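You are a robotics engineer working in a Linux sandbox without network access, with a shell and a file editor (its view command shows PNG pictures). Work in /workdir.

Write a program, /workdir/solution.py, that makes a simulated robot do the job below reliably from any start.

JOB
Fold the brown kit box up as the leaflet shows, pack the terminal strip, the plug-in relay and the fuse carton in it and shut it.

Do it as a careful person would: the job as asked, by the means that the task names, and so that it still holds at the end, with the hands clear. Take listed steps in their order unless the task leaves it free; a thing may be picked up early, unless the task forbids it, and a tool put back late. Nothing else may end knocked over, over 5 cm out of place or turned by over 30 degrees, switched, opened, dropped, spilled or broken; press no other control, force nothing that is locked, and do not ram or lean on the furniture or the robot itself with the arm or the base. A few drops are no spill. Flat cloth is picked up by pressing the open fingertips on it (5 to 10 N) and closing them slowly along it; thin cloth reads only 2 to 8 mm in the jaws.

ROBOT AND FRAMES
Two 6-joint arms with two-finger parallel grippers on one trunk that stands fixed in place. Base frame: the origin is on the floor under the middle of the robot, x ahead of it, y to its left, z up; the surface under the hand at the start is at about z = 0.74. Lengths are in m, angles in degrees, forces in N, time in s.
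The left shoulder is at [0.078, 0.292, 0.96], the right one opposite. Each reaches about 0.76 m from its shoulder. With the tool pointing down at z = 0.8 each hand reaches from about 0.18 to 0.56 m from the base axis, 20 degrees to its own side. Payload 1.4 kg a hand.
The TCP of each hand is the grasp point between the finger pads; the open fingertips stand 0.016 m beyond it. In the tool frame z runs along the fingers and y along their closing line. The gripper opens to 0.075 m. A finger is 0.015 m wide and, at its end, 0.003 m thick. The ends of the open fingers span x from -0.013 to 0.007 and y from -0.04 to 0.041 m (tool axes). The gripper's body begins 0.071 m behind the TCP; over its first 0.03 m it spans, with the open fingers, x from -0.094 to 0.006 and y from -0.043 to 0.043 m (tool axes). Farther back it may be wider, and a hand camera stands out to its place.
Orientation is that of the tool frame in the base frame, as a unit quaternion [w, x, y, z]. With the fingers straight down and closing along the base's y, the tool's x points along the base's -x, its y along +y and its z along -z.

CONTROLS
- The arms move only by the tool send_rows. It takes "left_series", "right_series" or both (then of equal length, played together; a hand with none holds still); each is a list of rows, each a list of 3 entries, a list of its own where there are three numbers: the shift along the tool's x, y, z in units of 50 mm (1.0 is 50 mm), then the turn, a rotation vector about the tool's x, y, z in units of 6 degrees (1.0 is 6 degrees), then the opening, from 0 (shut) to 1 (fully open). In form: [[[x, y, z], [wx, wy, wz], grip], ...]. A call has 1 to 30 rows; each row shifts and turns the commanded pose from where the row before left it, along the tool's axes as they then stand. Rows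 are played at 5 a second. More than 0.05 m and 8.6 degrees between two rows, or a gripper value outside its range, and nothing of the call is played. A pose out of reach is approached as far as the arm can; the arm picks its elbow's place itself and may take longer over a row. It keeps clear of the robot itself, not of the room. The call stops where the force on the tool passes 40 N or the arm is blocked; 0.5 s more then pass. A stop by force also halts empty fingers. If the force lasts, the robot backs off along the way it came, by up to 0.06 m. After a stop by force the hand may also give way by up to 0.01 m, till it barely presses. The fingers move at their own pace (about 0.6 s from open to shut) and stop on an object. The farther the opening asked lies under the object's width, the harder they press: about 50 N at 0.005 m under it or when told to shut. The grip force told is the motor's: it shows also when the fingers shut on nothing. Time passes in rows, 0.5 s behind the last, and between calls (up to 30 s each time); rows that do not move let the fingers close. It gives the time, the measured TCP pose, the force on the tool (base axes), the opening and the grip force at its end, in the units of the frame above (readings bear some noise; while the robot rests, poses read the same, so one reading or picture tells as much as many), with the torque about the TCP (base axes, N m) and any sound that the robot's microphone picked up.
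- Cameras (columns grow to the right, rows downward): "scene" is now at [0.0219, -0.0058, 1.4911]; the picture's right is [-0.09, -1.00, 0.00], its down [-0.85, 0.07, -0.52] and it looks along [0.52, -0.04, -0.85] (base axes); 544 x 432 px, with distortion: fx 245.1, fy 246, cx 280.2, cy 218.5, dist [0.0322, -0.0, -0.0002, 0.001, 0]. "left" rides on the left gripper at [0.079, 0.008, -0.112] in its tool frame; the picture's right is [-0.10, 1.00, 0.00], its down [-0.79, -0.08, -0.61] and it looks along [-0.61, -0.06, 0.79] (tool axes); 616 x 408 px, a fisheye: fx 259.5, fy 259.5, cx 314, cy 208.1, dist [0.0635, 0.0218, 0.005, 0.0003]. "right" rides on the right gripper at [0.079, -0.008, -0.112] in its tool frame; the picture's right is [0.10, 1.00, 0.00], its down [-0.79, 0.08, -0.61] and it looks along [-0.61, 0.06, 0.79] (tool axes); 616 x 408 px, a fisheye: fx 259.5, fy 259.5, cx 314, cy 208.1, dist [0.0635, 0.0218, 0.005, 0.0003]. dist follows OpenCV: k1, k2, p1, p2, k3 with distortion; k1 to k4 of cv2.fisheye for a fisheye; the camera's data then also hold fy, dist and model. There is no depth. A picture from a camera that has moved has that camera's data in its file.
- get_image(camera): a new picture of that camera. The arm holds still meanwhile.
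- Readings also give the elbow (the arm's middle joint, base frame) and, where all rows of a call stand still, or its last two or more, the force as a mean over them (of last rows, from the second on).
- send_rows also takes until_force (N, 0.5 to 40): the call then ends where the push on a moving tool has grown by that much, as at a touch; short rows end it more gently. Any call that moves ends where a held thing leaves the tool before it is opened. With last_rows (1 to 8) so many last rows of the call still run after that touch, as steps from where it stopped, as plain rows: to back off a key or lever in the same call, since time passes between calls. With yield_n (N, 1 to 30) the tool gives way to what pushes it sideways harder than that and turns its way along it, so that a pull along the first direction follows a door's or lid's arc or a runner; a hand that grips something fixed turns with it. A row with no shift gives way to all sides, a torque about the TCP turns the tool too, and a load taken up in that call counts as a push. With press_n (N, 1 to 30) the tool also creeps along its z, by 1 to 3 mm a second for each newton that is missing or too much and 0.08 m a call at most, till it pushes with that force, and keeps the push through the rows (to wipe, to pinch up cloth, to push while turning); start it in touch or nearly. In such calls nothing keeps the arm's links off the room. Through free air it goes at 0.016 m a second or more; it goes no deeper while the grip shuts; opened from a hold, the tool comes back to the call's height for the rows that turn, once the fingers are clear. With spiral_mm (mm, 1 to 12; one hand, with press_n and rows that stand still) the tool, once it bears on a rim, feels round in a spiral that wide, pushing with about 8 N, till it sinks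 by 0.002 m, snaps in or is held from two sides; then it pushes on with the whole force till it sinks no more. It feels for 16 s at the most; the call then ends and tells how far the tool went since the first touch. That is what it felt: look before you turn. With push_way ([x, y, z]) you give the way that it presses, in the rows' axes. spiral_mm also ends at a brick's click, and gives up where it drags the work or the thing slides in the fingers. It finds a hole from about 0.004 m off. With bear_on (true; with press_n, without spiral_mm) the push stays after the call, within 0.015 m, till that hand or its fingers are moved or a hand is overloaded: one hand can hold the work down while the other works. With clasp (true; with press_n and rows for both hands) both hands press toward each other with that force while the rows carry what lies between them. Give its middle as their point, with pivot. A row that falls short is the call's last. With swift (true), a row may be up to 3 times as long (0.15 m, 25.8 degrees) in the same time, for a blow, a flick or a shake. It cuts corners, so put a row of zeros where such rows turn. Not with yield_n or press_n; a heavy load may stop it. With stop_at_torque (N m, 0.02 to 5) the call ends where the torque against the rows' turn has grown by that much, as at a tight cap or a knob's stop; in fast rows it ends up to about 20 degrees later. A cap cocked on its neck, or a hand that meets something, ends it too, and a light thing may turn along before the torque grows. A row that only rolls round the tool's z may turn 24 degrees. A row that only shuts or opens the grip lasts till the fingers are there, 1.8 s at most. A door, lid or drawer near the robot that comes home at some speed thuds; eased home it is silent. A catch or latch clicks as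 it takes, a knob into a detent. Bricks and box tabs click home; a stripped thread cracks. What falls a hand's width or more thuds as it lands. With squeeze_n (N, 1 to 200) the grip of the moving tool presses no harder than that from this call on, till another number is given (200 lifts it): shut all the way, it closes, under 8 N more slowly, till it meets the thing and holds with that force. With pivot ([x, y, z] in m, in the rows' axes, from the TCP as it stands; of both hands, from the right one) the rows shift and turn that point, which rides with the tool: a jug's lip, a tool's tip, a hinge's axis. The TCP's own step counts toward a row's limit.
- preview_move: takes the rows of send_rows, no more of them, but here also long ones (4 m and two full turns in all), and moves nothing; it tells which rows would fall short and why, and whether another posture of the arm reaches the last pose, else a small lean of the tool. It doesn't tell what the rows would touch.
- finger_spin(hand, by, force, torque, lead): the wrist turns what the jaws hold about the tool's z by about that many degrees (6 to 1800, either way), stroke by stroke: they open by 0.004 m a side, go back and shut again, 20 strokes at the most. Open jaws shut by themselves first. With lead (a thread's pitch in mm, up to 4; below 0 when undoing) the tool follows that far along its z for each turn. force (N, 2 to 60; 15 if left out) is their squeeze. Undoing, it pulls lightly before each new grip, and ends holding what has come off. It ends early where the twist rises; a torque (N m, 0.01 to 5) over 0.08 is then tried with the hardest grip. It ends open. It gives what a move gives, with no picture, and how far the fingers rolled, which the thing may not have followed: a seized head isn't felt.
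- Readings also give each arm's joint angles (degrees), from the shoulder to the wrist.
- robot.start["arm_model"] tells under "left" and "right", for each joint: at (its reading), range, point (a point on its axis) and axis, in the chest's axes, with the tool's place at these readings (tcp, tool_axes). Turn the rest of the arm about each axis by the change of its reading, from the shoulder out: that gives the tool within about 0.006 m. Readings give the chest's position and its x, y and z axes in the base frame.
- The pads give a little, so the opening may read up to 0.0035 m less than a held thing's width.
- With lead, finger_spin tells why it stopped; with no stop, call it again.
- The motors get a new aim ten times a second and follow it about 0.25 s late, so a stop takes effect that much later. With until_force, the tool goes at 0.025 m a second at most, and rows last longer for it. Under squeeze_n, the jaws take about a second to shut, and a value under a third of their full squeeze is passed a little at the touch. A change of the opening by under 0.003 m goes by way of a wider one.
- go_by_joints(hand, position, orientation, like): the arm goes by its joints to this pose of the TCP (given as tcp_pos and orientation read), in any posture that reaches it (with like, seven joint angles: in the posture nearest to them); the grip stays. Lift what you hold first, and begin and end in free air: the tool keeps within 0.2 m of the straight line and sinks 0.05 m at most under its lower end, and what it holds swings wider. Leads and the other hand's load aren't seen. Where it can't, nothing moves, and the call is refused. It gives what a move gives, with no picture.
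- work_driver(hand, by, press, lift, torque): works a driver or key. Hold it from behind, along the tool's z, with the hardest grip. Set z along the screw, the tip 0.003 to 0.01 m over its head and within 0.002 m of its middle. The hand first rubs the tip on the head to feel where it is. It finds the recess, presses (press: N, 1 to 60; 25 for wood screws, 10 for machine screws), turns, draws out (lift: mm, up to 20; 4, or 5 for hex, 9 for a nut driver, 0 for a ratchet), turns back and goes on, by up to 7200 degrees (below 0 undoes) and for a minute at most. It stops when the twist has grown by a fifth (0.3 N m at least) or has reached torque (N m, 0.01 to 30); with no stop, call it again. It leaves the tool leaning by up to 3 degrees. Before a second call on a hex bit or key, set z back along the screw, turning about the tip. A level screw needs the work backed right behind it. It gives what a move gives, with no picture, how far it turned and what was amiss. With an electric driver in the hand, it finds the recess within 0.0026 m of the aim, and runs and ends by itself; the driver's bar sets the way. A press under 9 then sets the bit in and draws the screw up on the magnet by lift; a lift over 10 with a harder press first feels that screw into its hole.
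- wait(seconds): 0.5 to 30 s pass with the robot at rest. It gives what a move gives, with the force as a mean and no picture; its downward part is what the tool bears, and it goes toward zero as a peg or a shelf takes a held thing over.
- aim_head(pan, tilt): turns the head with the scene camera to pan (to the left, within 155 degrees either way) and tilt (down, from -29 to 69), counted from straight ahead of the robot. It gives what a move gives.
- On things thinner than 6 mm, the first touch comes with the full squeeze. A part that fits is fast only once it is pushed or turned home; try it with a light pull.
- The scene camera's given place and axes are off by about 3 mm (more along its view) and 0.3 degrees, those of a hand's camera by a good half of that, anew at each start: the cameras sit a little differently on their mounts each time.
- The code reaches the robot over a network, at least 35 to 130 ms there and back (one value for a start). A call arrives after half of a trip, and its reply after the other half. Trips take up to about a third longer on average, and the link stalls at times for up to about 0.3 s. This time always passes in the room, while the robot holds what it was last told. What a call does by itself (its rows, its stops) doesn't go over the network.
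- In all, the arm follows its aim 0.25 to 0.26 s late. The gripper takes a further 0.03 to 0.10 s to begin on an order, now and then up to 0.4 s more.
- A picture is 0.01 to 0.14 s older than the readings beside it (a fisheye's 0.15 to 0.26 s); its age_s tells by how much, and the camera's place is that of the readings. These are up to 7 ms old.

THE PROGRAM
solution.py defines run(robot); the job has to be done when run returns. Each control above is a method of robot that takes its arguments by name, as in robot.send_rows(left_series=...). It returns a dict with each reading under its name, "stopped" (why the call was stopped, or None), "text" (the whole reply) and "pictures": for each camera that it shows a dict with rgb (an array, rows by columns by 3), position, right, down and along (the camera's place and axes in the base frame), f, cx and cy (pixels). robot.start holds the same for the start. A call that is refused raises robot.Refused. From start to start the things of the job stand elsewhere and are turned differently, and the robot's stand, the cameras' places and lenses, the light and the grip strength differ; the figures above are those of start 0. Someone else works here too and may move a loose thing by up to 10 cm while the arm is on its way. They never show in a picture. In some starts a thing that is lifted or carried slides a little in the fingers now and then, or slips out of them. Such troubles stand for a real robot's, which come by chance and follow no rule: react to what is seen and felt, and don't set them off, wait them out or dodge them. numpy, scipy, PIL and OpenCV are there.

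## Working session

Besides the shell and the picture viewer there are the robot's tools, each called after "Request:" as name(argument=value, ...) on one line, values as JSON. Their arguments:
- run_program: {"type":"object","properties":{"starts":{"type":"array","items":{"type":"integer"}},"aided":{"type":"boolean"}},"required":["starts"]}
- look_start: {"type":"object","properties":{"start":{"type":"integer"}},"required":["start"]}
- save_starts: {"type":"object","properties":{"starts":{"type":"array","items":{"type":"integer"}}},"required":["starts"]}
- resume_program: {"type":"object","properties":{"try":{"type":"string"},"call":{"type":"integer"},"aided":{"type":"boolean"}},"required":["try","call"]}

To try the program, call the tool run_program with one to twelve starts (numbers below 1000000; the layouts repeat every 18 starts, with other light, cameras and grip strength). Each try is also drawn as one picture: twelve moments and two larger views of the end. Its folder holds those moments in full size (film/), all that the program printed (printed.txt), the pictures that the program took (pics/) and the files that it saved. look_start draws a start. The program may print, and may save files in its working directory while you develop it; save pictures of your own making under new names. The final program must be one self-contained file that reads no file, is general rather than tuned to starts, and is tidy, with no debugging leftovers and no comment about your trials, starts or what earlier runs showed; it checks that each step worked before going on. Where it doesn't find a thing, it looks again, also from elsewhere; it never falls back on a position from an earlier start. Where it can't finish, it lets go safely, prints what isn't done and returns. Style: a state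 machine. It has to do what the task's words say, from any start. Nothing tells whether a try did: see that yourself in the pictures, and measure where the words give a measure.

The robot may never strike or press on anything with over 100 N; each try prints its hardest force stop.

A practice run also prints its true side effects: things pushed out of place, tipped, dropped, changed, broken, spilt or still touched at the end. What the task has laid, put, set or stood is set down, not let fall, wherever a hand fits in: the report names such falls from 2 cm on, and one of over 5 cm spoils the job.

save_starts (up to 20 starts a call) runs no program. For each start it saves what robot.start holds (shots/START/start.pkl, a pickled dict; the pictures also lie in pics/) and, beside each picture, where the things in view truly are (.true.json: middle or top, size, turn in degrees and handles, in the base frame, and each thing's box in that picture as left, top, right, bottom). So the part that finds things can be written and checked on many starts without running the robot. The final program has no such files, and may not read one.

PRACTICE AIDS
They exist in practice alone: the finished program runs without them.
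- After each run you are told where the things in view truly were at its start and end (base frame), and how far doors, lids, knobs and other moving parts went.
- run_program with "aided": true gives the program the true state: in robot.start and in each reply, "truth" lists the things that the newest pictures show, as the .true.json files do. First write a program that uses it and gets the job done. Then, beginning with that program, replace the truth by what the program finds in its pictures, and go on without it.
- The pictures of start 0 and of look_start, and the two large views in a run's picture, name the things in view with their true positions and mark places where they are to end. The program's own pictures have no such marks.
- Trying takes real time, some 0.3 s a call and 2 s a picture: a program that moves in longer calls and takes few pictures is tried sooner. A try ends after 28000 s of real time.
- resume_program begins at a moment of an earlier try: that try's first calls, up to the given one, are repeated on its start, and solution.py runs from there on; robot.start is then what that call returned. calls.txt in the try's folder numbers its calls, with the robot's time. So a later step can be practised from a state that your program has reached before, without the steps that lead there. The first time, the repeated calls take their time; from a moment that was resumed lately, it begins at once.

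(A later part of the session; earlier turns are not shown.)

```bash
cd /workdir; cat src/fold.py src/job.py
```

```text
# ---------------------------------------------------------------- folding the blank

FRONT_CREASES = ("front", "top", "inner")


def peak_for(rest):
    """How far a crease has to be bent for it to spring back to an angle."""
    return (rest + 5.4) / 0.63


def rest_after(peak):
    return 0.63 * peak - 5.4


def inner_crease(front, top):
    """Where the inner wall's crease lies (x, z), counted from the front wall's crease."""
    return np.array([-48.1 * cosd(front) - 6.7 * cosd(front + top), 48.1 * sind(front) + 6.7 * sind(front + top)])


class Folder:
    """The folds that turn the blank into a tray with a creased lid."""

    def __init__(self, bench):
        self.bench, self.rig, self.world = bench, bench.rig, bench.world
        self.fore, self.aft = bench.fore, bench.aft

    def prise(self, hand, hinge, length, angle, leans=None):
        """Lift a flat panel's edge: one finger pins the card inside the crease, the other draws the edge in as the hand leans."""
        go, rig = self.bench.go, self.rig
        edge, height = length * cosd(angle), length * sind(angle)
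        x = 70 - edge
        squeeze = 11 if leans or height > 4 else 13
        leans = leans or ((5, 13, 20, 26, 31) if height > 4 else (4, 10, 16, 21))

        def key(lean, gap, push=2, share=0.0):
            pose, _, load = hinge.inner(min(x, gap + 2 - edge), CARD, lean, gap, push, -23)
            return pose, 0.0 if push else gap, load * [1, 1, 1, 1, 1 - 2 * share, 1]

        go(hand, hinge.inner(x - 2, height + 28, -4, FULL_GAP))
        self.bench.look(hand)
        go(hand, hinge.inner(x + 1, 9, -4, FULL_GAP), pace=8)
        rig.settle(hand)
        go(hand, hinge.inner(x, 2, -4, FULL_GAP), key(-4, FULL_GAP, 0, 0.2), pace=3)
        rig.arms[hand].gap = 0.0
        go(hand, key(-3, 68, share=0.2), rest=3, squeeze_n=squeeze)
        span = rig.gap(hand)
        for i, lean in enumerate(leans):
            before = rig.gap(hand)
            go(hand, key(lean, span), pace=2, squeeze_n=squeeze - (0.5 * (i + 1) if i else 0))
            if rig.gap(hand) < before - 10:
                break
        rig.arms[hand].gap = rig.gap(hand)
        go(hand, hinge.inner(x, CARD, lean / 2, FULL_GAP, 0, -23), hinge.inner(x, CARD, 0, FULL_GAP),
           hinge.inner(x - 3, 60, -4, FULL_GAP), pace=12)

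    def take_edge(self, hand, hinge, length, angle, crease=(0, 0)):
        """Put the jaws round a raised edge. Gives the hand's lean and the depth of the bite."""
        lean = np.clip(angle - 33, -20, -4)
        height = crease[1] + length * sind(angle)
        depth = min(height / cosd(lean), 0.55 * length)
        x = crease[0] - length * cosd(angle) - 1.4 * sind(angle) - depth * sind(lean)
        z = max(height - depth * cosd(lean) - 1, 0)
        gap = min(FULL_GAP, (depth * cosd(angle - lean) + CARD) / sind(angle - lean) + 18)
        down = -3 if z < 1 else 0
        self.bench.go(hand, hinge.outer(x - 8, height + 24, lean, gap))
        self.bench.look(hand)
        self.bench.go(hand, hinge.outer(x - 8, z + 4, lean, gap), pace=8)
        self.rig.settle(hand)
        self.bench.go(hand, hinge.outer(x - 7, z, lean, gap, 0, down), hinge.outer(x, z, lean, gap - 14, 0, down), pace=4, squeeze_n=50)
        return lean, depth

    @staticmethod
    def bite(hinge, length, grip, angle, down=2, push=0, crease=(0, 0)):
        """The key at which the jaws hold a panel's edge at an angle."""
        lean, depth = max(grip[0], angle - 90), grip[1]
        x = crease[0] - length * cosd(angle) - 1.4 * sind(angle) - depth * sind(lean)
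        z = crease[1] + 0.4 + length * sind(angle) - 1.4 * cosd(angle) - depth * cosd(lean)
        gap = min(FULL_GAP, (depth * cosd(angle - lean) + CARD) / sind(angle - lean))
        return with_gap(hinge.outer(x, max(z, 0), lean, gap, push, -down), max(gap - 6, 0))

    def clamp(self, hand, hinge, length, angle, peak, drag=0.0):
        """Bend a panel over in the jaws, as far as their bite allows. On the way the box is pushed off, to make room for the hand."""
        grip = self.take_edge(hand, hinge, length, angle)
        depth = grip[1]
        peak = peak if depth > 16.5 else min(peak, 110, 30 + 4.5 * depth)
        drag = drag * X * (peak > 120)
        way = [*np.arange(angle + 5, peak, 8), peak]
        self.bench.go(hand, *[moved(self.bite(hinge, length, grip, a), drag * np.clip((a - 85) / 40, 0, 1)) for a in way], pace=6, rest=1)
        self.world.x[BOX] += drag
        self.rig.wait(15 if peak > 120 else 3)
        back = 0.63 * peak
        self.bench.go(hand, *[self.bite(hinge, length, grip, a, 1) for a in np.linspace(peak, back, 7)[1:]], pace=9)
        lean, x = max(grip[0], back - 90), -(length - depth) * cosd(back) - 12 - depth * max(cosd(back), 0)
        self.bench.go(hand, hinge.outer(x, length * sind(back) - depth, lean, 45), hinge.outer(x, length + 25, lean, 45), pace=12)
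        return peak

    def stroke(self, hand, hinge, length, angle, peak):
        """Bend a standing panel over with one finger, while the other pins the card inside the crease."""
        x = min(length + 7, 68 - length * cosd(angle))

        def key(a):
            lean = -2 + 35 * np.clip((a - angle) / max(85 - angle, 40), 0, 1)
            face = np.arange(0, length + 0.1, 0.25)[:, None] * [-cosd(a), sind(a)] + 1.4 * np.array([-sind(a), 1 - cosd(a)])
            face -= [x, CARD + 3 * sind(lean)]
            span = (face @ [-cosd(lean), sind(lean)])[face @ [sind(lean), cosd(lean)] >= 0].max()
            return hinge.inner(x, CARD, lean, min(FULL_GAP, span - 1.5 * (a - angle) / (peak - angle)), 3 * min(1, (a - angle) / 40), -21)

        go = self.bench.go
        go(hand, hinge.inner(x, length * sind(angle) + 22, -2, FULL_GAP))
        self.bench.look(hand)
        go(hand, hinge.inner(x, 9, -2, FULL_GAP), pace=12)
        self.rig.settle(hand)
        go(hand, hinge.inner(x, 2, -2, FULL_GAP), hinge.inner(x, CARD, -2, FULL_GAP, 0, -21), pace=3)
        go(hand, *map(key, np.linspace(angle, peak, 12)), pace=1, rest=2, squeeze_n=200)
        self.rig.wait(15)
        go(hand, hinge.inner(x, CARD, 20, FULL_GAP, 0, -13), hinge.inner(x, CARD, 5, FULL_GAP), hinge.inner(x, length + 25, 0, FULL_GAP), pace=8)

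    def raise_pair(self, hand, kind, crease, length, goal, least):
        """Stand up the side walls or the lid's wings: the far one, then the near one."""
        bench, world = self.bench, self.world
        for s in (-1, 1):
            name, peak = (kind, s * bench.near), peak_for(goal)
            hinge = lambda tilt: Hinge(bench, (s * crease[0], crease[1]), -s * A, bench.own[hand], tilt)
            for _ in attempts(10, f"a {kind} does not stay up"):
                angle = world.angle(name)
                if angle > least:
                    break
                if s > 0 or length * sind(angle) < 12:
                    bench.take_station(bench.outer_x if s > 0 else FAR_X)
                if length * sind(angle) < 12:
                    self.prise(hand, hinge(0), length, angle)
                    bench.gauge(hand, {name: (max(angle - 4, 0), 46)})
                    continue
                if s > 0 and angle > 62:
                    self.stroke(hand, hinge(16), length, angle, peak + 2.5)
                    bent = peak
                else:
                    bent = self.clamp(hand, hinge(20), length, angle, 122 if s > 0 else peak, (s < 0) * max(CLAMP_X - world.x[0], 0))
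                if kind == "side" and bent > 130:
                    for end in ("front ear", "back ear"):
                        world.expect((end, name[1]), -12, 4)
                bench.gauge(hand, {name: (angle - 4, 104)})
                if world.angle(name) > 78:
                    peak = min(peak + (goal - world.angle(name)) / 0.63, peak_for(goal) + 10)
        bench.stand_by(hand)

    def sides(self):
        self.raise_pair(self.fore, "side", (SIDE_U, -30), 48, 88.5, 84)

    def wings(self):
        self.raise_pair(self.aft, "wing", (WING_U, 220), 40, 92.5, 88.5)

    def ear(self, hand, s, end, peak):
        """Take an ear between the jaws from above and swing it round its upright crease."""
        bench, name = self.bench, ("front ear" if end < 0 else "back ear", s * self.bench.near)
        angle, out = self.world.angle(name), 38 / np.tan(np.radians(self.world.angle(("side", name[1]))))
        first, back = max(25 if s > 0 else 0, angle), rest_after(peak) + 2
        way = lambda a: np.array([-s * sind(a), end * cosd(a)])

        def key(a, gap, z=31, out=0.0, turned=None, push=0.0):
            place = np.array([s * (SIDE_U + out), end * EAR_V]) + (42 if s < 0 else 32) * way(a)
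            return bench.key((*place, z), (0, 0), -s * way(a if turned is None else turned), gap, force=(*(push * way(a + 90)), 0))

        bench.go(hand, key(angle, 36, 72, out, first))
        bench.look(hand)
        bench.go(hand, key(angle, 36, 31, out, first), pace=15)
        bench.go(hand, key(first, 0, 31, out / 2), rest=2, squeeze_n=50)
        bench.go(hand, *[key(a, 0, push=0.8 * a / peak) for a in [*np.arange(first + 15, peak - 5, 15), peak]], pace=10)
        self.rig.wait(15)
        bench.go(hand, *[key(a, 0) for a in np.linspace(peak, back, 4)[1:]], pace=12)
        bench.go(hand, key(back, 30), rest=1)
        bench.go(hand, key(back, 30, 75))
        bench.gauge(hand, {name: (min(angle, 60), 112)})

    def ears(self, end, peak, least):
        """Fold in the two ears at the front (-1) or the back (1), while the other hand holds the box."""
        bench, kind = self.bench, "front ear" if end < 0 else "back ear"
        hand, other = (self.fore, self.aft)[::-end]
        todo = [s for s in (-1, 1) if self.world.angle((kind, s * bench.near)) < least]
        if not todo:
            return
        bench.take_station(MIDDLE_X if self.world.angle(("wing", bench.near)) < 45 else CLAMP_X)
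        bench.go(hand, bench.standby(hand, end * 210, 30))
        if self.world.angle("front") < 45:
            hold = Hold(bench, other, (0, -end * 108, CARD), 28 * bench.own[other], A, 18)
        else:
            hold = Hold(bench, other, (0, -77, 50), -42 * V, A, 13)
        for s in todo:
            for attempt in attempts(3, "an ear does not stay in"):
                self.ear(hand, s, end, peak + 3 * attempt)
                if self.world.angle((kind, s * bench.near)) >= least:
                    break
        bench.go(hand, bench.standby(hand))
        hold.lift()
        bench.stand_by(other)

    def pitch(self):
        """The inner wall's angle to the floor."""
        return sum(map(self.world.angle, FRONT_CREASES))

    def hold_floor(self):
        return Hold(self.bench, self.aft, (20, 60, CARD), 38 * V, A, 19)

    def raise_front(self):
        """Prise up the inner wall's edge, and draw the front wall upright by it."""
        bench, world, hand = self.bench, self.world, self.fore
        bench.take_station(MIDDLE_X)
        for _ in attempts(5, "the inner wall's edge does not lift"):
            if self.pitch() > 11:
                break
            self.prise(hand, Hinge(bench, (18, 3 - INNER_V), V, A), 49.2, self.pitch(), (5, 13, 20, 26, 32, 38))
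            bench.gauge(hand, {"top": (0, 34)}, loose=["inner"])
        hold, hinge, pitch = self.hold_floor(), Hinge(bench, (14, -WALL_V), V, A), self.pitch()
        grip = self.take_edge(hand, hinge, 46.2, pitch, inner_crease(world.angle("front"), world.angle("top")))
        key = lambda front, p, push, down=0: self.bite(hinge, 46.2, grip, p, down, push, inner_crease(front, 0.7 * (p - front)))
        for pull, stages in ((2, [(2, pitch + 8, 0, 1), (6, pitch + 18, 0, 1), (14, 45, 0.5), (24, 58, 1)]),
                             (3, [(38, 70, 1.8), (54, 82, 2.8), (68, 92, 3.6)]), (4, [(80, 102, 4.2), (91, 113, 4.8, 1)])):
            hold.brace(-pull)
            bench.go(hand, *[key(*stage) for stage in stages if stage[1] > pitch and stage[0] > world.angle("front") - 6], pace=7)
        self.rig.wait(30)
        hold.brace(-3)
        last = key(55, 72, 0)
        bench.go(hand, key(80, 97, 4), key(68, 85, 2), last, pace=9)
        bench.go(hand, with_gap(last, 40), rest=1)
        bench.go(hand, (shifted(last[0], 40 * Z), 40, NO_LOAD))
        hold.lift()
        world.expect("inner", 3, 3)
        bench.gauge(hand, {"front": (0, 64), "top": (20, 20)})

    def roll_front(self):
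        """Roll the inner wall over the ears and squeeze it home, till its tabs click into the floor."""
        bench, world, hand = self.bench, self.world, self.fore
        bench.take_station(MIDDLE_X)
        hold, hinge = self.hold_floor(), Hinge(bench, (12, -WALL_V), V, A)

        def key(front, p, lean, push, down, off=0):
            """The inner finger on the inner wall's back."""
            x, z = (inner_crease(front, min(0.65 * (p - front), 100)) + [0, 1.4] + 33 * np.array([-cosd(p), sind(p)])
                    - (1.4 + off) * np.array([sind(p), cosd(p)]))
            return hinge.inner(x, z, lean, 50 if p < 165 else (x + 1.4 + 35 * cosd(front)) / cosd(lean), push, -down)

        front, pitch = world.angle("front"), self.pitch()
        near = key(front, pitch, -40, 0, 0, 18)
        bench.go(hand, moved(near, 40 * Z - 30 * world.box()[:3, 1]), near, squeeze_n=50)
        bench.look(hand)
        hold.brace(-2)
        bench.go(hand, key(front, pitch, -40, 0, 0, 3), key(front + 8, pitch + 12, -40, 0.6, 0), pace=6)
        for stages in ([(70, 100, -40, 1.2, 0), (78, 120, -40, 1.6, 1)], [(81, 145, -40, 1.6, 2.5), (82, 165, -36, 1.3, 4.5), (83, 180, -26, 1, 6)],
                       [(84, 195, -14, 0.5, 8), (85, 210, -5, 0, 8)], [(87, 225, 0, 0, 8), (89, 240, 0, 0, 6)]):
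            bench.go(hand, *[key(*stage) for stage in stages if stage[1] > pitch + 15], pace=6, rest=1)
        bench.go(hand, key(90, 255, 0, 0, 4), with_gap(key(90, 270, 0, 0, 2), 0), pace=6, rest=1)
        clicks = self.rig.clicks
        for squeeze in (28, 20, 14, 10, 7):
            bench.go(hand, with_gap(hinge.inner(8, 15, 0, 9, 0, -18), 0), rest=4, squeeze_n=squeeze)
            if self.rig.clicks >= clicks + 2:
                break
        bench.go(hand, hinge.inner(8, 15, 0, 9))
        bench.go(hand, hinge.inner(20, 16, 0, 36), rest=2)
        locked = self.rig.clicks >= clicks + 2
        bench.go(hand, *([] if locked else [hinge.inner(45, 50, 0, 75)]), hinge.inner(20, 100, 0, 36 if locked else 75))
        hold.lift()
        for s in (1, -1):
            world.expect(("side", s), 89.5 if locked else 88, 0.3 if locked else 1.5)
            world.expect(("front ear", s), 89.6 if locked else 85, 0.3 if locked else 3)
        for name, angle in zip(FRONT_CREASES, (89.5, 80, 99) if locked else (52, 50, 62)):
            world.expect(name, angle, 0.3 if locked else 8)
        bench.find_again(hand)

    def front(self):
        for _ in attempts(5, "the front wall does not lock"):
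            if self.pitch() > 255:
                break
            if self.world.angle("front") < 35:
                self.raise_front()
            else:
                self.roll_front()
        self.bench.stand_by()

    def flap(self):
        hinge = Hinge(self.bench, (10, FLAP_V), -V, A)
        for _ in attempts(7, "the flap does not stay up"):
            angle = self.world.angle("flap")
            if angle > 46:
                break
            self.bench.take_station(CLAMP_X)
            if 39 * sind(angle) < 12:
                self.prise(self.aft, hinge, 39, angle)
            else:
                self.clamp(self.aft, hinge, 39, angle, 98)
            self.bench.gauge(self.aft, {"flap": (max(angle - 4, 0), 70)})
        self.bench.stand_by(self.aft)


# ---------------------------------------------------------------- the job

class Job:
    """The state machine. Each state does its step, checks it and names the next state. After a setback the hands
    withdraw, the box is found again, and the state is entered anew."""

    STEPS = {"survey": "finding the box and the parts", "clear": "clearing the work area", "sides": "raising the sides",
             "ears": "folding the ears in", "front": "raising and locking the front wall", "lid_creases": "creasing the wings and the flap",
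             "back_wall": "raising the back wall", "pack": "packing the parts", "shut": "shutting the lid"}

    def __init__(self, robot):
        self.rig = Rig(robot)
        self.world = self.rig.world
        self.bench = self.folder = self.packer = self.closer = None

    def find_box(self, turns):
        """Find the box with the head camera. Gives the picture."""
        rig, world = self.rig, self.world
        for pan, tilt in ((0, 60), (15, 54), (-15, 66)):
            rig.note(rig.robot.aim_head(pan=pan, tilt=tilt))
            picture = rig.picture("scene")
            place, match = rig.top_view("scene", picture, 0, 5).find_box(world.box(), world.angles(), turns)
            if match > 0.4:
                world.reset(BOX, place, [6, 6, 4])
                world.track("scene", picture, rig.reply, (6, 4, 3, 3))
                return picture
        raise Setback("the box is nowhere to be seen")

    def survey(self):
        """Find the blank, the parts and the free table, and let each hand learn its errors from the blank."""
        rig, world = self.rig, self.world
        rig.retire(*HANDS)
        picture = self.find_box(range(0, 360, 5))
        tops, view = rig.top_view("scene", picture, PART_HEIGHT, 2.5), rig.top_view("scene", picture, 0, 5)
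        parts = {name: tops.find_part(name) for name in PART_SIZE}
        loose = distance_to_blank(world.box(), view.places) < 15
        for part in parts.values():
            if part.fit:
                loose |= np.linalg.norm(view.places - part.place, axis=-1) < 65
        self.bench = bench = Bench(rig, Table(view, loose))
        self.folder, self.packer, self.closer = Folder(bench), Packer(bench, parts), Closer(bench)
        for hand, v in ((bench.fore, -30), (bench.aft, 150)):
            for twist, height in ((0, 170), (40, 110), (-40, 110)):
                rig.travel(hand, rig.vantage(hand, apply(world.box(), (0, v, 0))[:2], height, twist))
                if world.track(hand, rig.picture(hand), rig.reply, (32, 24, 16, 12, 8, 5, 3, 3)) < 0.5:
                    raise Setback("a hand's camera does not find the blank")
            rig.retire(hand)
        return "clear"

    def clear(self):
        self.packer.clear()
        return "sides"

    def sides(self):
        self.folder.sides()
        return "ears"

    def ears(self):
        self.folder.ears(-1, 146, 70)
        self.folder.ears(1, 158, 80)
        return "front"

    def front(self):
        self.folder.front()
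        return "lid_creases"

    def lid_creases(self):
        """The wings and the flap are creased while the lid still lies on the table."""
        self.folder.wings()
        self.folder.flap()
        self.folder.ears(1, 160, 87)
        return "back_wall"

    def back_wall(self):
        if self.world.angle("back") < 25:
            self.closer.back_wall()
        return "pack"

    def pack(self):
        self.packer.pack()
        return "shut"

    def shut(self):
        self.closer.shut()
        if not self.closer.inspect():
            raise Setback("the lid does not stay shut")
        return "done"

    def recover(self, state):
        """Find the box again, and measure the creases that the state was working on."""
        if state != "survey":
            self.find_box(range(-40, 41, 4))
            self.bench.reassess(state)

    def run(self, state="survey"):
        setbacks, upset = Counter(), False
        while state != "done":
            try:
                if upset:
                    self.recover(state)
                state, upset = getattr(self, state)(), False
            except (Setback, self.rig.robot.Refused) as trouble:
                setbacks[state] += 1
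                upset = True
                print(f"Setback while {self.STEPS[state]}: {trouble}")
                self.rig.withdraw()
                if setbacks[state] > 4:
                    left = list(self.STEPS)[list(self.STEPS).index(state):]
                    print("Not done:", "; ".join(self.STEPS[step] for step in left))
                    return
        self.rig.retire(*HANDS)
        print("The box is folded, packed and shut.")


def run(robot):
    Job(robot).run()
```

```bash
cd /workdir; cat src/close.py src/dev.py; cat ex/a2.py; cat w/pr.sh
```

```text
# ---------------------------------------------------------------- raising the back wall and shutting the lid

def lid_point(back, lid, along, out=0.0, flap=None, along_flap=0.0):
    """A point (v, z) on or off the outer face of the lid, or of its flap."""
    pitch = back + lid
    point = np.array([WALL_V, 1.4]) + 48.2 * heading(back) + along * heading(pitch)
    if flap is not None:
        pitch += flap
        point += along_flap * heading(pitch)
    return point + (1.4 + out) * heading(pitch - 90)


class Closer:
    """The folds of the back wall and the lid."""

    def __init__(self, bench):
        self.bench, self.rig, self.world = bench, bench.rig, bench.world
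        self.fore, self.aft = bench.fore, bench.aft

    def pitch(self):
        """The lid's angle to the floor: 180 when it is shut."""
        return self.world.angle("back") + self.world.angle("lid")

    def touch(self, a, point, pitch, lean, force=(0, 0)):
        """The key for shut fingertips against a face that runs through a point (v, z) at a pitch."""
        normal = heading(pitch - 90)
        v, z = point + 3 * normal * abs(normal @ [-cosd(lean), sind(lean)])
        return self.bench.key((a, v, z - 3 * sind(lean)), (0, lean), A, force=(0, *force))

    def on_lid(self, back, lid, along, push=0.0, out=0.0, forward=0.0):
        """The key for the aft hand on the lid's outer face."""
        pitch = back + lid
        lean = np.clip(50 + (110 - pitch) / 8, 46, 56)
        return self.touch(25, lid_point(back, lid, along, out), pitch, lean, push * heading(pitch + 90) - [forward, 0])

    def hold_front(self):
        """The fore hand holds the front wall down, low enough for the lid to swing over it."""
        self.bench.go(self.fore, self.bench.key((20, -110, 120), -20 * V, unit(A + V), 50))
        return Hold(self.bench, self.fore, (20, -72, 50), -30 * V, V, 12, gap=50, rise=35)

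    def leave_front(self, hold):
        key = lambda v, z: self.bench.key((20, v, z), -30 * V, V, 50)
        hold.lift(1)
        self.bench.go(self.fore, key(-80, 62), key(-125, 75), self.bench.key((20, -160, 130), -25 * V, unit(2 * A + V), 60), pace=15)

    def back_wall(self):
        """Scoop up the lid by its flap and swing it over, till the back wall stands against its ears."""
        bench, hand, flap = self.bench, self.aft, self.world.angle("flap")
        bench.take_station(CLAMP_X)
        hold = self.hold_front()

        def key(pitch, out=0.0):
            point = lid_point(0.57 * pitch, 0.43 * pitch, 153, out, flap, 14 + pitch / 30 if pitch else 12)
            return self.touch(25, point, pitch + flap, 56 - pitch / 10, 0.7 * min(pitch / 40, 1) * heading(pitch + 105))

        bench.go(hand, bench.key((25, 345, 70), 30 * V, A))
        bench.look(hand)
        bench.go(hand, bench.key((25, 316, 9), 56 * V, A))
        self.rig.settle(hand)
        bench.go(hand, key(0, 2), *map(key, range(4, 53, 8)), pace=12)
        hold.brace(0.5)
        bench.go(hand, *map(key, range(60, 111, 10)), pace=14)
        self.rig.wait(15)
        bench.go(hand, *map(key, range(100, 49, -10)), key(44, 14), self.on_lid(34, 14, 215, out=50), pace=25)
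        self.world.expect("lid", 1, 3)
        self.world.doubt(["flap"], 3)
        bench.gauge(hand, {"back": (0, 70)})
        self.leave_front(hold)
        if self.world.angle("back") < 25:
            raise Setback("the back wall has not come up")

    def swing_over(self):
        """Push the back wall upright and the lid over, till the wings are in the box. The aft hand stays on the lid."""
        bench, hand = self.bench, self.aft
        back, lid = self.world.angle("back"), self.world.angle("lid")
        hold = self.hold_front() if back + lid < 100 else None
        bench.go(hand, self.on_lid(back, lid, 215, out=50), self.on_lid(back, lid, 150, out=50), self.on_lid(back, lid, 40, out=40))
        self.rig.settle(hand)
        stages = [(back + 12, lid + 1, 0.8), (62, 4, 1.4), (78, 7, 2), (90, 12, 2.6)]
        bench.go(hand, self.on_lid(back, lid, 32, out=3), *[self.on_lid(min(b, 90), max(l, lid), 32, push) for b, l, push in stages if b >= back + 12], pace=6)
        if hold:
            hold.brace(1)
        bench.go(hand, self.on_lid(90, max(46, lid), 32, 3.2, forward=0.5), self.on_lid(90, max(56, lid), 32, 3.8, forward=1), pace=3)
        self.rig.wait(8)
        if hold:
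            self.leave_front(hold)
        self.world.expect("back", 90.5, 0.5)
        bench.go(self.fore, bench.key((10, -160, 150), -20 * V, A))
        bench.gauge(self.fore, {"lid": (20, 76)}, loose=["flap"])
        if self.world.angle("lid") < 40:
            raise Setback("the wings do not go into the box")

    def tuck(self):
        """The fore hand bends the flap in over the front wall, and the aft hand presses the lid down behind it."""
        bench, rig, fore, aft = self.bench, self.rig, self.fore, self.aft
        top = lambda lid, push=1, out=0: self.touch(10, lid_point(90, lid, 128, out), 90 + lid, -20, (0, -push))
        shove = lambda v, z, push=0.0, lift=0.0: bench.key((10, v, z), -9 * V, A, force=(0, push, lift))
        press = lambda lid, push, forward=0: self.on_lid(90, lid, 62, push, forward=forward)
        lid = self.world.angle("lid")
        bench.go(fore, bench.key((10, -110, 185), -20 * V, A), top(lid, 0, 16))
        rig.settle(fore)
        bench.go(fore, *map(top, np.linspace(lid, 75, 5)), pace=7)
        bench.go(aft, self.on_lid(90, 73, 62, out=10), pace=8)
        rig.settle(aft)
        bench.go(aft, press(72, 2.4), pace=3)
        bench.go(fore, top(72, 0, 16), shove(-115, 105), shove(-112, 62))
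        rig.settle(fore)
        self.world.expect("lid", 73, 3)
        bench.find_again(fore)
        bench.go_both({fore: [shove(-99, 62), shove(-72, 62, 4.2, 0.5)], aft: [press(72, 2.6), press(70, 3.4, 1)]}, pace=2.5, rest=1)
        push = bench.insist(fore, lambda push: shove(-72, 62, push, 0.5), Y, 4.2, 0.2, 7, 1.5)
        bench.go_both({fore: [shove(-72, 56, push, 1.5)], aft: [press(81, 7, 1)]}, pace=1, rest=1)
        weight = bench.insist(aft, lambda push: press(83, push, 1), -Z, 7, 0.7, 22, 1.0)
        if bench.lag(aft, -Z) > 3:
            raise Setback("the flap does not go in")
        bench.go_both({fore: [shove(-73, 60), shove(-76, 90), shove(-110, 120)], aft: [press(84, min(weight, 7))]}, pace=6)
        self.world.expect("back", 88, 2)
        self.world.expect("lid", 85, 3)
        bench.gauge(fore, {"flap": (10, 110)})
        if self.world.angle("flap") < 75:
            raise Setback("the flap is outside the box")

    def press_flush(self):
        """With one finger on the front wall as a stop, the other presses the lid level with it."""
        bench, hand = self.bench, self.fore
        key = lambda z, push=0: bench.key((10, -78, z), -8 * V, A, 16, -V, -push * Z)
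        bench.go(hand, key(85))
        self.rig.settle(hand)
        bench.go(hand, key(66), key(58, 3), key(51, 10), pace=3, rest=2)
        self.rig.wait(5)
        if self.rig.arms[self.aft].load[:3].any():
            off = self.on_lid(90, 88, 62)
            bench.go(self.aft, off, moved(off, -70 * off[0][:3, 2]))
        bench.go(hand, key(52), key(70), key(110), pace=8)

    def inspect(self):
        """With the hands off the box: whether the lid stays shut."""
        self.bench.stand_by()
        self.rig.wait(10)
        self.world.expect("back", 88, 2)
        self.world.expect("flap", 85, 15)
        self.bench.gauge(self.fore, {"lid": (30, 100)})
        return self.pitch() > 174

    def shut(self):
        self.swing_over()
        self.tuck()
        self.press_flush()


# ---- development helpers (not part of the final program)
import pickle, time, base64, zlib, traceback
np.set_printoptions(suppress=True, linewidth=200, precision=1)
TN = {"front": "front wall", "top": "wall top", "inner": "inner wall", "back": "back wall", "lid": "lid", "flap": "lid flap"}
for s_, w_ in ((1, "right"), (-1, "left")):
    TN.update({("side", s_): w_ + " side", ("front ear", s_): w_ + " front ear", ("back ear", s_): w_ + " back ear", ("wing", s_): w_ + " lid wing"})
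SH = {n: (n if isinstance(n, str) else ''.join(w[0] for w in n[0].split()) + ('+' if n[1] > 0 else '-')) for n in TN}
FIX = False
D = type("D", (), dict(job=None, state=None, n=0, t=0, truth=None, pics=0, data=None, told={}, checks={}, samples=[], out=None, t0=time.time()))
_print = print


def print(*a):
    if D.out is None: D.out = open("log.txt", "w")
    _print(*a, file=D.out); D.out.flush()
    if str(a[0]).startswith(("Setback", "Not done", "The ", "Trace")): _print(f"#{D.n}", *a)


class Spy:
    def __init__(self, robot):
        self.r, self.start, self.Refused = robot, robot.start, robot.Refused

    def __getattr__(self, name):
        def call(**k):
            out = getattr(self.r, name)(**k)
            D.n += 1; D.t = out.get("time", D.t)
            if name == "get_image":
                D.pics += 1; D.truth = out.get("truth"); D.data = out["pictures"][k["camera"]]
            if out.get("stopped"): print("   !! call", D.n, "stopped", out["stopped"])
            if out.get("heard"): print("   !! call", D.n, "heard", out["heard"])
            if "out of reach" in out.get("text", ""): print("   !! call", D.n, [l for l in out["text"].split("\n") if "out of reach" in l][0][:220])
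            return out
        return call


def true_state():
    T = {t["name"]: t for t in D.truth or []}
    return T.get("brown kit box"), {n: T["brown kit box " + m]["now"] for n, m in TN.items() if "brown kit box " + m in T}, T


def compare(world):
    b, a, _ = true_state()
    if not b: return f"box {world.x[BOX]} " + ' '.join(f"{SH[n]} {v:.0f}" for n, v in world.angles().items() if abs(v - D.told.get(n, 0)) > 1.5 and not D.told.update({n: v}))
    e = world.x[BOX] - [b["centre"][0] * 1000, b["centre"][1] * 1000, b["yaw"]]; e[2] = wrap(e[2])
    out = f"box {b['centre'][0] * 1000:.0f},{b['centre'][1] * 1000:.0f},{b['yaw']:.0f} err {e}"
    for n, v in a.items():
        if abs(v - D.told.get(n, 0)) > 1.5 or abs(v - world.angle(n)) > 2.5:
            out += f" {SH[n]} {v:.0f}({world.angle(n) - v:+.0f}){'!!' if abs(v - world.angle(n)) > 5 else ''}"; D.told[n] = v
    return out


def where(label, *hands):
    b = D.job.bench; rig = b.rig; B = rig.world.box()
    for h in hands:
        tip = rig.arms[h].load[3:] if rig.arms[h].load[3:].any() else TIP
        at = apply(inverse(B) @ rig.tool(h), tip) * b.mirror; aim = apply(inverse(B) @ rig.arms[h].aim, tip) * b.mirror
        print(f"  #{D.n} {label} {h[0]} tip", at, "off", at - aim, "gap", round(rig.gap(h), 1), "q", np.round(rig.joints(h)).astype(int))


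def snap(cam, label=""):
    D.job.rig.robot.get_image(camera=cam); b, a, _ = true_state()
    print(f"  #{D.n} snap {label} p{D.pics}", b and (b["centre"][:2], b["yaw"]), {SH[n]: round(v) for n, v in a.items() if abs(v - D.told.get(n, 0)) > 1.5})
    D.told.update(a)


def checkpoint():
    j = D.job; rig = j.rig
    if not j.bench: return
    D.checks[D.n] = pickle.dumps(dict(n=D.n, state=D.state, x=j.world.x, cov=j.world.cov, arms={h: a.__dict__ for h, a in rig.arms.items()}, clicks=rig.clicks, told=D.told,
                                      parts={n: tuple(p) for n, p in j.packer.parts.items()}, near=j.bench.near))
    D.checks["table"] = j.bench.table.__dict__
    D.checks["start"] = dict({k: v for k, v in rig.robot.start.items() if k not in ("pictures", "truth")},
                             pictures={h: dict(rig.robot.start["pictures"][h], rgb=np.zeros((9, 9, 3), np.uint8)) for h in HANDS})
    pickle.dump(D.checks, open("checks.pkl", "wb"))


def brief(a):
    if isinstance(a, (float, np.floating)): return f"{a:.0f}"
    if isinstance(a, np.ndarray): return str(np.round(a)) if a.size < 4 else ''
    if isinstance(a, dict): return ','.join(SH.get(k, k) for k in a)
    return str(a) if isinstance(a, (str, int, tuple)) else ''


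def watch(cls, name, before=None, after=None):
    f = getattr(cls, name)

    def g(self, *a, **k):
        if before: before(self, name, a, k)
        try: return f(self, *a, **k)
        finally:
            if after: after(self, name, a, k)
    setattr(cls, name, g)


def enter(self, name, a, k):
    if isinstance(self, Job): D.state = name
    checkpoint(); print(f"{'==' if isinstance(self, Job) else '>'} #{D.n} t{D.t:.0f} r{time.time() - D.t0:.0f} {name}", *map(brief, a))


def remember(self, name, a, k):
    D.before = (self.world.x.copy(), self.world.cov.copy())


def looked(self, name, a, k):
    w = self.world
    D.samples.append(dict(name=name, a=a, k=k, x=D.before[0], cov=D.before[1], after=w.x.copy(), n=D.n, pic=D.pics, truth=D.truth, near=self.near,
                          data={k: v for k, v in D.data.items() if k != "rgb"}, reply={k: v for k, v in self.rig.reply.items() if k not in ("pictures", "truth", "text")}))
    pickle.dump(D.samples, open("samples.pkl", "wb"))
    print(f"  #{D.n} p{D.pics} {name} {a[0][0]} {D.share:.2f}", compare(w))
    if FIX:
        for n, v in true_state()[1].items():
            if abs(v - w.angle(n)) > 4: w.expect(n, v, 0.5); print("   FIXED", SH[n])


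def sighted(self, name, a, k):
    part = a[1] if name == "sight" else a[0]; p = self.parts[part]; t = true_state()[2].get(part)
    print(f"  #{D.n} p{D.pics} {name} {part} fit {p.fit:.2f}", p.place, p.yaw, *([f"true {np.array(t['centre']) * 1000} {t['yaw']} tilt {t['tilt']}"] if t else []))


_track = World.track


def track(self, *a, **k):
    D.share = _track(self, *a, **k)
    if D.state == "survey" or a[0] == "scene": print(f"  #{D.n} p{D.pics} track {a[0]} {D.share:.2f}", compare(self))
    return D.share


World.track = track
for n_ in list(Job.STEPS) + ["recover"]: watch(Job, n_, enter if n_ != "recover" else None)
for c_, names_ in ((Folder, "prise clamp stroke ear raise_front roll_front"), (Bench, "shift"), (Packer, "take park insert"),
                   (Closer, "back_wall swing_over tuck press_flush inspect")):
    for n_ in names_.split(): watch(c_, n_, enter)
for n_ in ("look", "gauge", "find_again"): watch(Bench, n_, remember, looked)
for n_ in ("sight", "search"): watch(Packer, n_, None, sighted)


def begin(robot):
    spy = Spy(robot)
    if "RESUME" not in globals():
        D.job = Job(spy); return "survey"
    c, table, spy.start = pickle.loads(zlib.decompress(base64.b64decode(RESUME))); c = pickle.loads(c)
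    D.job = j = Job(spy); D.n, D.told, D.state = c["n"], c["told"], c["state"]
    j.world.x, j.world.cov, j.rig.clicks = c["x"], c["cov"], c["clicks"]
    for h, a in c["arms"].items(): j.rig.arms[h].__dict__.update(a)
    t = Table.__new__(Table); t.__dict__.update(table); j.bench = b = Bench(j.rig, t)
    j.folder, j.packer, j.closer = Folder(b), Packer(b, {n: Sighting(*p) for n, p in c["parts"].items()}), Closer(b)
    j.rig.reply = robot.start if "left_tcp_pos" in robot.start else spy.wait(seconds=0.5)
    return c["state"]


def stop_at(name):
    setattr(Job, name, lambda self: (enter(self, name, (), {}), "done")[1])


def main(job, state):
    job.run(state)


def run(robot):
    try:
        state = begin(robot); main(D.job, state)
    except Exception:
        print(traceback.format_exc()[-1200:])
    print(f"end #{D.n} t{D.t:.0f} r{time.time() - D.t0:.0f} cpu {time.process_time():.0f}")
FIX=True
#!/bin/bash
for d in $(ls -d /workdir/runs/$1* | sort -V | tail -${2:-1}); do echo "--- $(basename $d)"; cat $d/log.txt | grep -v '^  *\(File "[</]\|[~^]\)' | sed 's/np.float64//g'; done
```

```bash
cd /workdir; w/pr.sh 064_start4 | grep -v "look " | cut -c1-190
```

```text
--- 064_start4
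== #0 t0 r0 survey
  #4 p1 track scene 1.00 box 350,92,-26 err [ 2.7 -2.4 -0.2]
  #7 p2 track right 1.00 box 350,92,-26 err [ 3.   1.1 -0.2]
  #10 p3 track right 1.00 box 350,92,-26 err [ 2.1  1.4 -0.2]
  #13 p4 track right 1.00 box 350,92,-26 err [ 2.   1.2 -0.3]
  #17 p5 track left 1.00 box 350,92,-26 err [ 4.   0.3 -0.4]
  #20 p6 track left 1.00 box 350,92,-26 err [ 4.2  0.3 -0.4]
  #23 p7 track left 1.00 box 350,92,-26 err [ 4.6 -0.  -0.4]
== #24 t41 r46 clear
> #24 t41 r46 take terminal strip
  #28 p8 sight terminal strip fit 0.96 [469.3 495.7] 165 true [462. 495. 750.] 166.0 tilt 0
  #34 p9 sight terminal strip fit 0.93 [470.8 494.8] 165 true [462. 495. 750.] 166.0 tilt 0
> #41 t62 r65 park left terminal strip 
  #55 p10 sight terminal strip fit 0.93 [399.3 502.4] 30 true [393. 499. 750.] -150.0 tilt 0
> #55 t79 r84 take plug-in relay
  #61 p11 sight plug-in relay fit 0.96 [311.1 433.3] 138 true [303. 435. 750.] 138.0 tilt 0
  #65 p12 sight plug-in relay fit 0.94 [309.3 433. ] 138 true [303. 435. 750.] 138.0 tilt 0
> #70 t98 r102 park left plug-in relay 
  #85 p13 sight plug-in relay fit 0.91 [300.2 442. ] 33 true [294. 439. 750.] -150.0 tilt 0
> #85 t117 r121 take fuse carton
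  #90 p14 sight fuse carton fit 0.92 [ 376.6 -286.2] 147 true [ 379. -280.  750.] 147.0 tilt 0
  #94 p15 sight fuse carton fit 0.90 [ 377.1 -282.9] 147 true [ 379. -280.  750.] 147.0 tilt 0
> #101 t136 r139 park right fuse carton 
  #115 p16 sight fuse carton fit 0.89 [ 397.  -362.8] 171 true [ 400. -357.  750.] 170.0 tilt 0
== #116 t156 r157 sides
> #116 t156 r157 shift [352. -50.   0.]
  #119 p17 find_again l 1.00 box 350,92,-26 err [ 4.4 -0.9 -0.5]
  #131 p19 find_again r 1.00 box 335,-33,-8 err [ 7.2  0.6 -0.3]
> #131 t181 r187 shift [352. -50.   0.]
  #134 p20 find_again l 1.00 box 335,-33,-8 err [ 5.1  1.4 -0.1]
  #144 p22 find_again r 0.99 box 341,-47,-3 err [ 7.2  0.9 -0.5]
> #144 t198 r210 prise right  48 -0
  #161 p24 gauge r 0.94 box 340,-46,-3 err [ 4.4 -3.1 -0.3] s+ 9(-8)!!
   FIXED s+
> #161 t221 r234 prise right  48 9
  #173 p26 gauge r 1.00 box 337,-45,-3 err [ 4.4 -3.1 -0.2] s+ 10(-4)
> #173 t241 r258 prise right  48 6
  #189 p28 gauge r 0.99 box 326,-42,-4 err [ 5.3 -2.9  0. ] s+ 16(-2)
> #189 t263 r283 clamp right  48 15 149 77
  #202 p30 gauge r 1.00 box 321,-39,-4 err [ 4.3 -1.5  0.5] s+ 48(+2)
> #202 t286 r311 clamp right  48 50 149 83
  #215 p32 gauge r 0.96 box 396,-38,-3 err [ 6.3  1.7 -0.2] s+ 88(-0) fe+ -13(+1) be+ -13(+0)
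> #215 t324 r362 prise right  48 0
  #234 p34 gauge r 0.90 box 395,-38,-3 err [ 4.6  3.3 -0.2] s- 11(-4)
> #234 t350 r389 prise right  48 7
  #250 p36 gauge r 0.84 box 395,-38,-3 err [ 5.5  3.4 -0.3] s- 27(-7)!!
   FIXED s-
> #250 t374 r418 clamp right  48 27 122 0
  #265 p38 gauge r 0.85 box 399,-36,-4 err [ 6.4  1.8 -0.2] s- 71(+2)
> #265 t411 r469 stroke right  48 73 152
  #279 p40 gauge r 0.80 box 399,-36,-4 err [7.1 2.6 0.3] s- 88(+0) fe- -14(-2) be- -14(+2)
== #280 t455 r521 ears
> #280 t455 r521 shift [380. -50.   0.]
  #283 p41 find_again l 0.96 box 399,-36,-4 err [6.4 0.6 0.3]
  #294 p43 find_again r 0.97 box 374,-50,-2 err [ 6.1 -0.3 -0.1]
> #307 t492 r558 ear right -1 -1 146
  #321 p46 gauge r 0.78 box 374,-50,-2 err [ 4.5 -1.1  0.2] fe+ 87(+10)!!
   FIXED fe+
> #321 t528 r604 ear right 1 -1 146
  #334 p48 gauge r 0.88 box 372,-51,-3 err [ 7.2  0.4 -0. ] fe- 87(-88)!!
   FIXED fe-
> #351 t594 r683 ear left -1 1 158
  #368 p51 gauge l 0.66 box 372,-50,-3 err [9.3 4.9 0. ] be+ 94(-93)!!
   FIXED be+
> #368 t633 r735 ear left 1 1 158
  #384 p53 gauge l 0.83 box 371,-50,-3 err [6.5 2.8 0.4] be- 94(-94)!!
   FIXED be-
== #387 t684 r795 front
> #387 t684 r795 raise_front
> #387 t684 r795 prise right  49 0 (5, 13, 20, 26, 32, 38)
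  #408 p55 gauge r 0.91 box 384,-41,-8 err [ 5.5 -1.3  0.5] top 10(-1)
> #408 t714 r827 prise right  49 10 (5, 13, 20, 26, 32, 38)
  #426 p57 gauge r 0.91 box 396,-27,-12 err [ 5.1 -2.4  0.2] top 14(-0) inner -1(+3) fe+ 83(+3)
  #457 p60 gauge r 0.86 box 395,-28,-12 err [ 5.7 -0.3 -0.4] front 47(+1) top 20(+0) inner 6(-3) s+ 86(+2) fe+ 87(-1)
> #457 t812 r958 roll_front
> #457 t812 r958 shift [380. -50.   0.]
  #460 p61 find_again l 0.92 box 395,-28,-12 err [ 5.9  2.  -0. ] inner 6(-3)
  #471 p63 find_again r 0.98 box 370,-48,-5 err [7.  0.2 0.1]
   !! call 496 heard click, click
  #502 p66 find_again r 0.92 box 370,-49,-5 err [ 5.9 -1.   0. ] front 90(-1) top 80(-1) inner 98(+0) s+ 89(+1) fe+ 90(+0) fe- 90(+0)
== #503 t887 r1043 lid_creases
> #503 t887 r1043 shift [352. -50.   0.]
  #506 p67 find_again l 0.89 box 370,-49,-5 err [4.8 0.5 0.2]
  #520 p69 find_again r 0.98 box 347,-51,-2 err [6.9 1.3 0. ]
> #520 t908 r1066 prise left  40 0
  #536 p71 gauge l 1.00 box 349,-51,-2 err [5.5 3.  0.3]
> #536 t929 r1091 prise left  40 0
  #550 p73 gauge l 0.92 box 349,-51,-2 err [6.1 2.5 0.1] w+ 10(-9)!!
   FIXED w+
> #550 t949 r1113 prise left  40 10
  #568 p75 gauge l 0.89 box 339,-54,0 err [ 6.2  3.1 -0.1] w+ 25(-1)
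> #568 t974 r1140 clamp left  40 24 155 63
  #581 p77 gauge l 0.96 box 333,-57,0 err [7.7 1.8 0.6] w+ 49(+4)
> #581 t995 r1165 clamp left  40 53 155 67
  #595 p79 gauge l 0.99 box 398,-58,0 err [ 7.9  0.8 -0.1] front 90(-3) w+ 93(+0)
> #595 t1033 r1210 prise left  40 0
  #616 p81 gauge l 0.74 box 398,-58,0 err [ 5.   0.2 -0.5] front 90(-3) w- 13(-12)!!
   FIXED w-
> #616 t1062 r1239 prise left  40 13
  #634 p83 gauge l 0.76 box 398,-58,0 err [ 4.6  1.  -0.8] front 90(-3) w- 31(-0)
> #634 t1088 r1271 clamp left  40 31 122 0
  #649 p85 gauge l 0.84 box 395,-59,-1 err [ 6.7 -0.   0.2] front 90(-3) w- 71(+3)
> #649 t1125 r1315 stroke left  40 75 158
  #668 p87 gauge l 0.75 box 393,-59,-1 err [ 5.8 -2.4  0.3] front 90(-3) w- 96(-9)!!
   FIXED w-
> #669 t1176 r1362 prise left  39 0
  #689 p89 gauge l 0.82 box 393,-56,-1 err [6.3 0.7 0.4] front 90(-5)!! top 81(-4) flap 16(-5)
   FIXED front
   FIXED flap
> #689 t1204 r1392 prise left  39 16
   FIXED top
  #708 p91 gauge l 0.82 box 393,-67,-1 err [7.2 0.7 0.5] flap 35(-1)
> #708 t1233 r1422 clamp left  39 34 98
  #725 p93 gauge l 0.91 box 392,-61,-1 err [ 5.9 -0.7  0.2] front 90(-3) inner 98(-3) flap 53(+1)
== #726 t1264 r1455 back_wall
> #726 t1264 r1455 back_wall
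  #747 p96 gauge l 0.68 box 393,-60,0 err [ 4.6  2.8 -0.5] front 90(-3) top 81(-3) inner 98(-3)
== #749 t1325 r1517 pack
> #749 t1325 r1517 take terminal strip
  #753 p97 sight terminal strip fit 0.94 [400.9 506.6] 30 true [393. 499. 750.] -150.0 tilt 0
  #758 p98 sight terminal strip fit 0.94 [402.7 506.5] 30 true [393. 499. 750.] -150.0 tilt 0
> #765 t1345 r1536 insert left terminal strip 7
  #785 p100 sight terminal strip fit 0.82 [389.  -47.7] 87 true [386. -45. 753.] 90.0 tilt 0
> #786 t1379 r1573 take plug-in relay
  #793 p101 sight plug-in relay fit 0.88 [298.9 443.9] 33 true [294. 439. 750.] -150.0 tilt 0
  #799 p102 sight plug-in relay fit 0.92 [298.1 444.2] 27 true [294. 439. 750.] -150.0 tilt 0
> #803 t1402 r1595 insert left plug-in relay 50
  #826 p104 sight plug-in relay fit 0.96 [348.2 -54. ] 90 true [344. -49. 753.] 90.0 tilt 0
> #827 t1439 r1634 take fuse carton
  #833 p105 sight fuse carton fit 0.95 [ 403.4 -362. ] 171 true [ 400. -357.  750.] 170.0 tilt 0
  #838 p106 sight fuse carton fit 0.92 [ 406.9 -362.2] 168 true [ 400. -357.  750.] 170.0 tilt 0
> #842 t1462 r1655 insert right fuse carton -43
  #868 p108 sight fuse carton fit 0.89 [442.8 -59.3] 90 true [437. -61. 753.] -89.0 tilt 0
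== #870 t1504 r1708 shut
> #870 t1504 r1708 swing_over
  #894 p110 gauge r 0.76 box 394,-60,0 err [ 4.6 -0.8  0.1] back 91(-0) lid 50(+0)
> #894 t1551 r1775 tuck
  #907 p111 find_again r 0.91 box 394,-60,0 err [ 7.7 -0.5 -0.1] lid 75(-1)
  #913 p112 gauge r 0.86 box 395,-61,0 err [ 8.5 -0.1  0.2] back 88(+2) lid 94(-2) flap 86(-16)!! be+ 90(+2) be- 90(+2)
   FIXED flap
> #913 t1584 r1827 press_flush
> #919 t1602 r1852 inspect
  #923 p113 gauge r 0.82 box 395,-61,0 err [ 6.9 -0.1 -0. ] lid 94(-11)!! flap 85(+9)!!
   FIXED lid
   FIXED flap
The box is folded, packed and shut.
end #924 t1626 r1873 cpu 81
```

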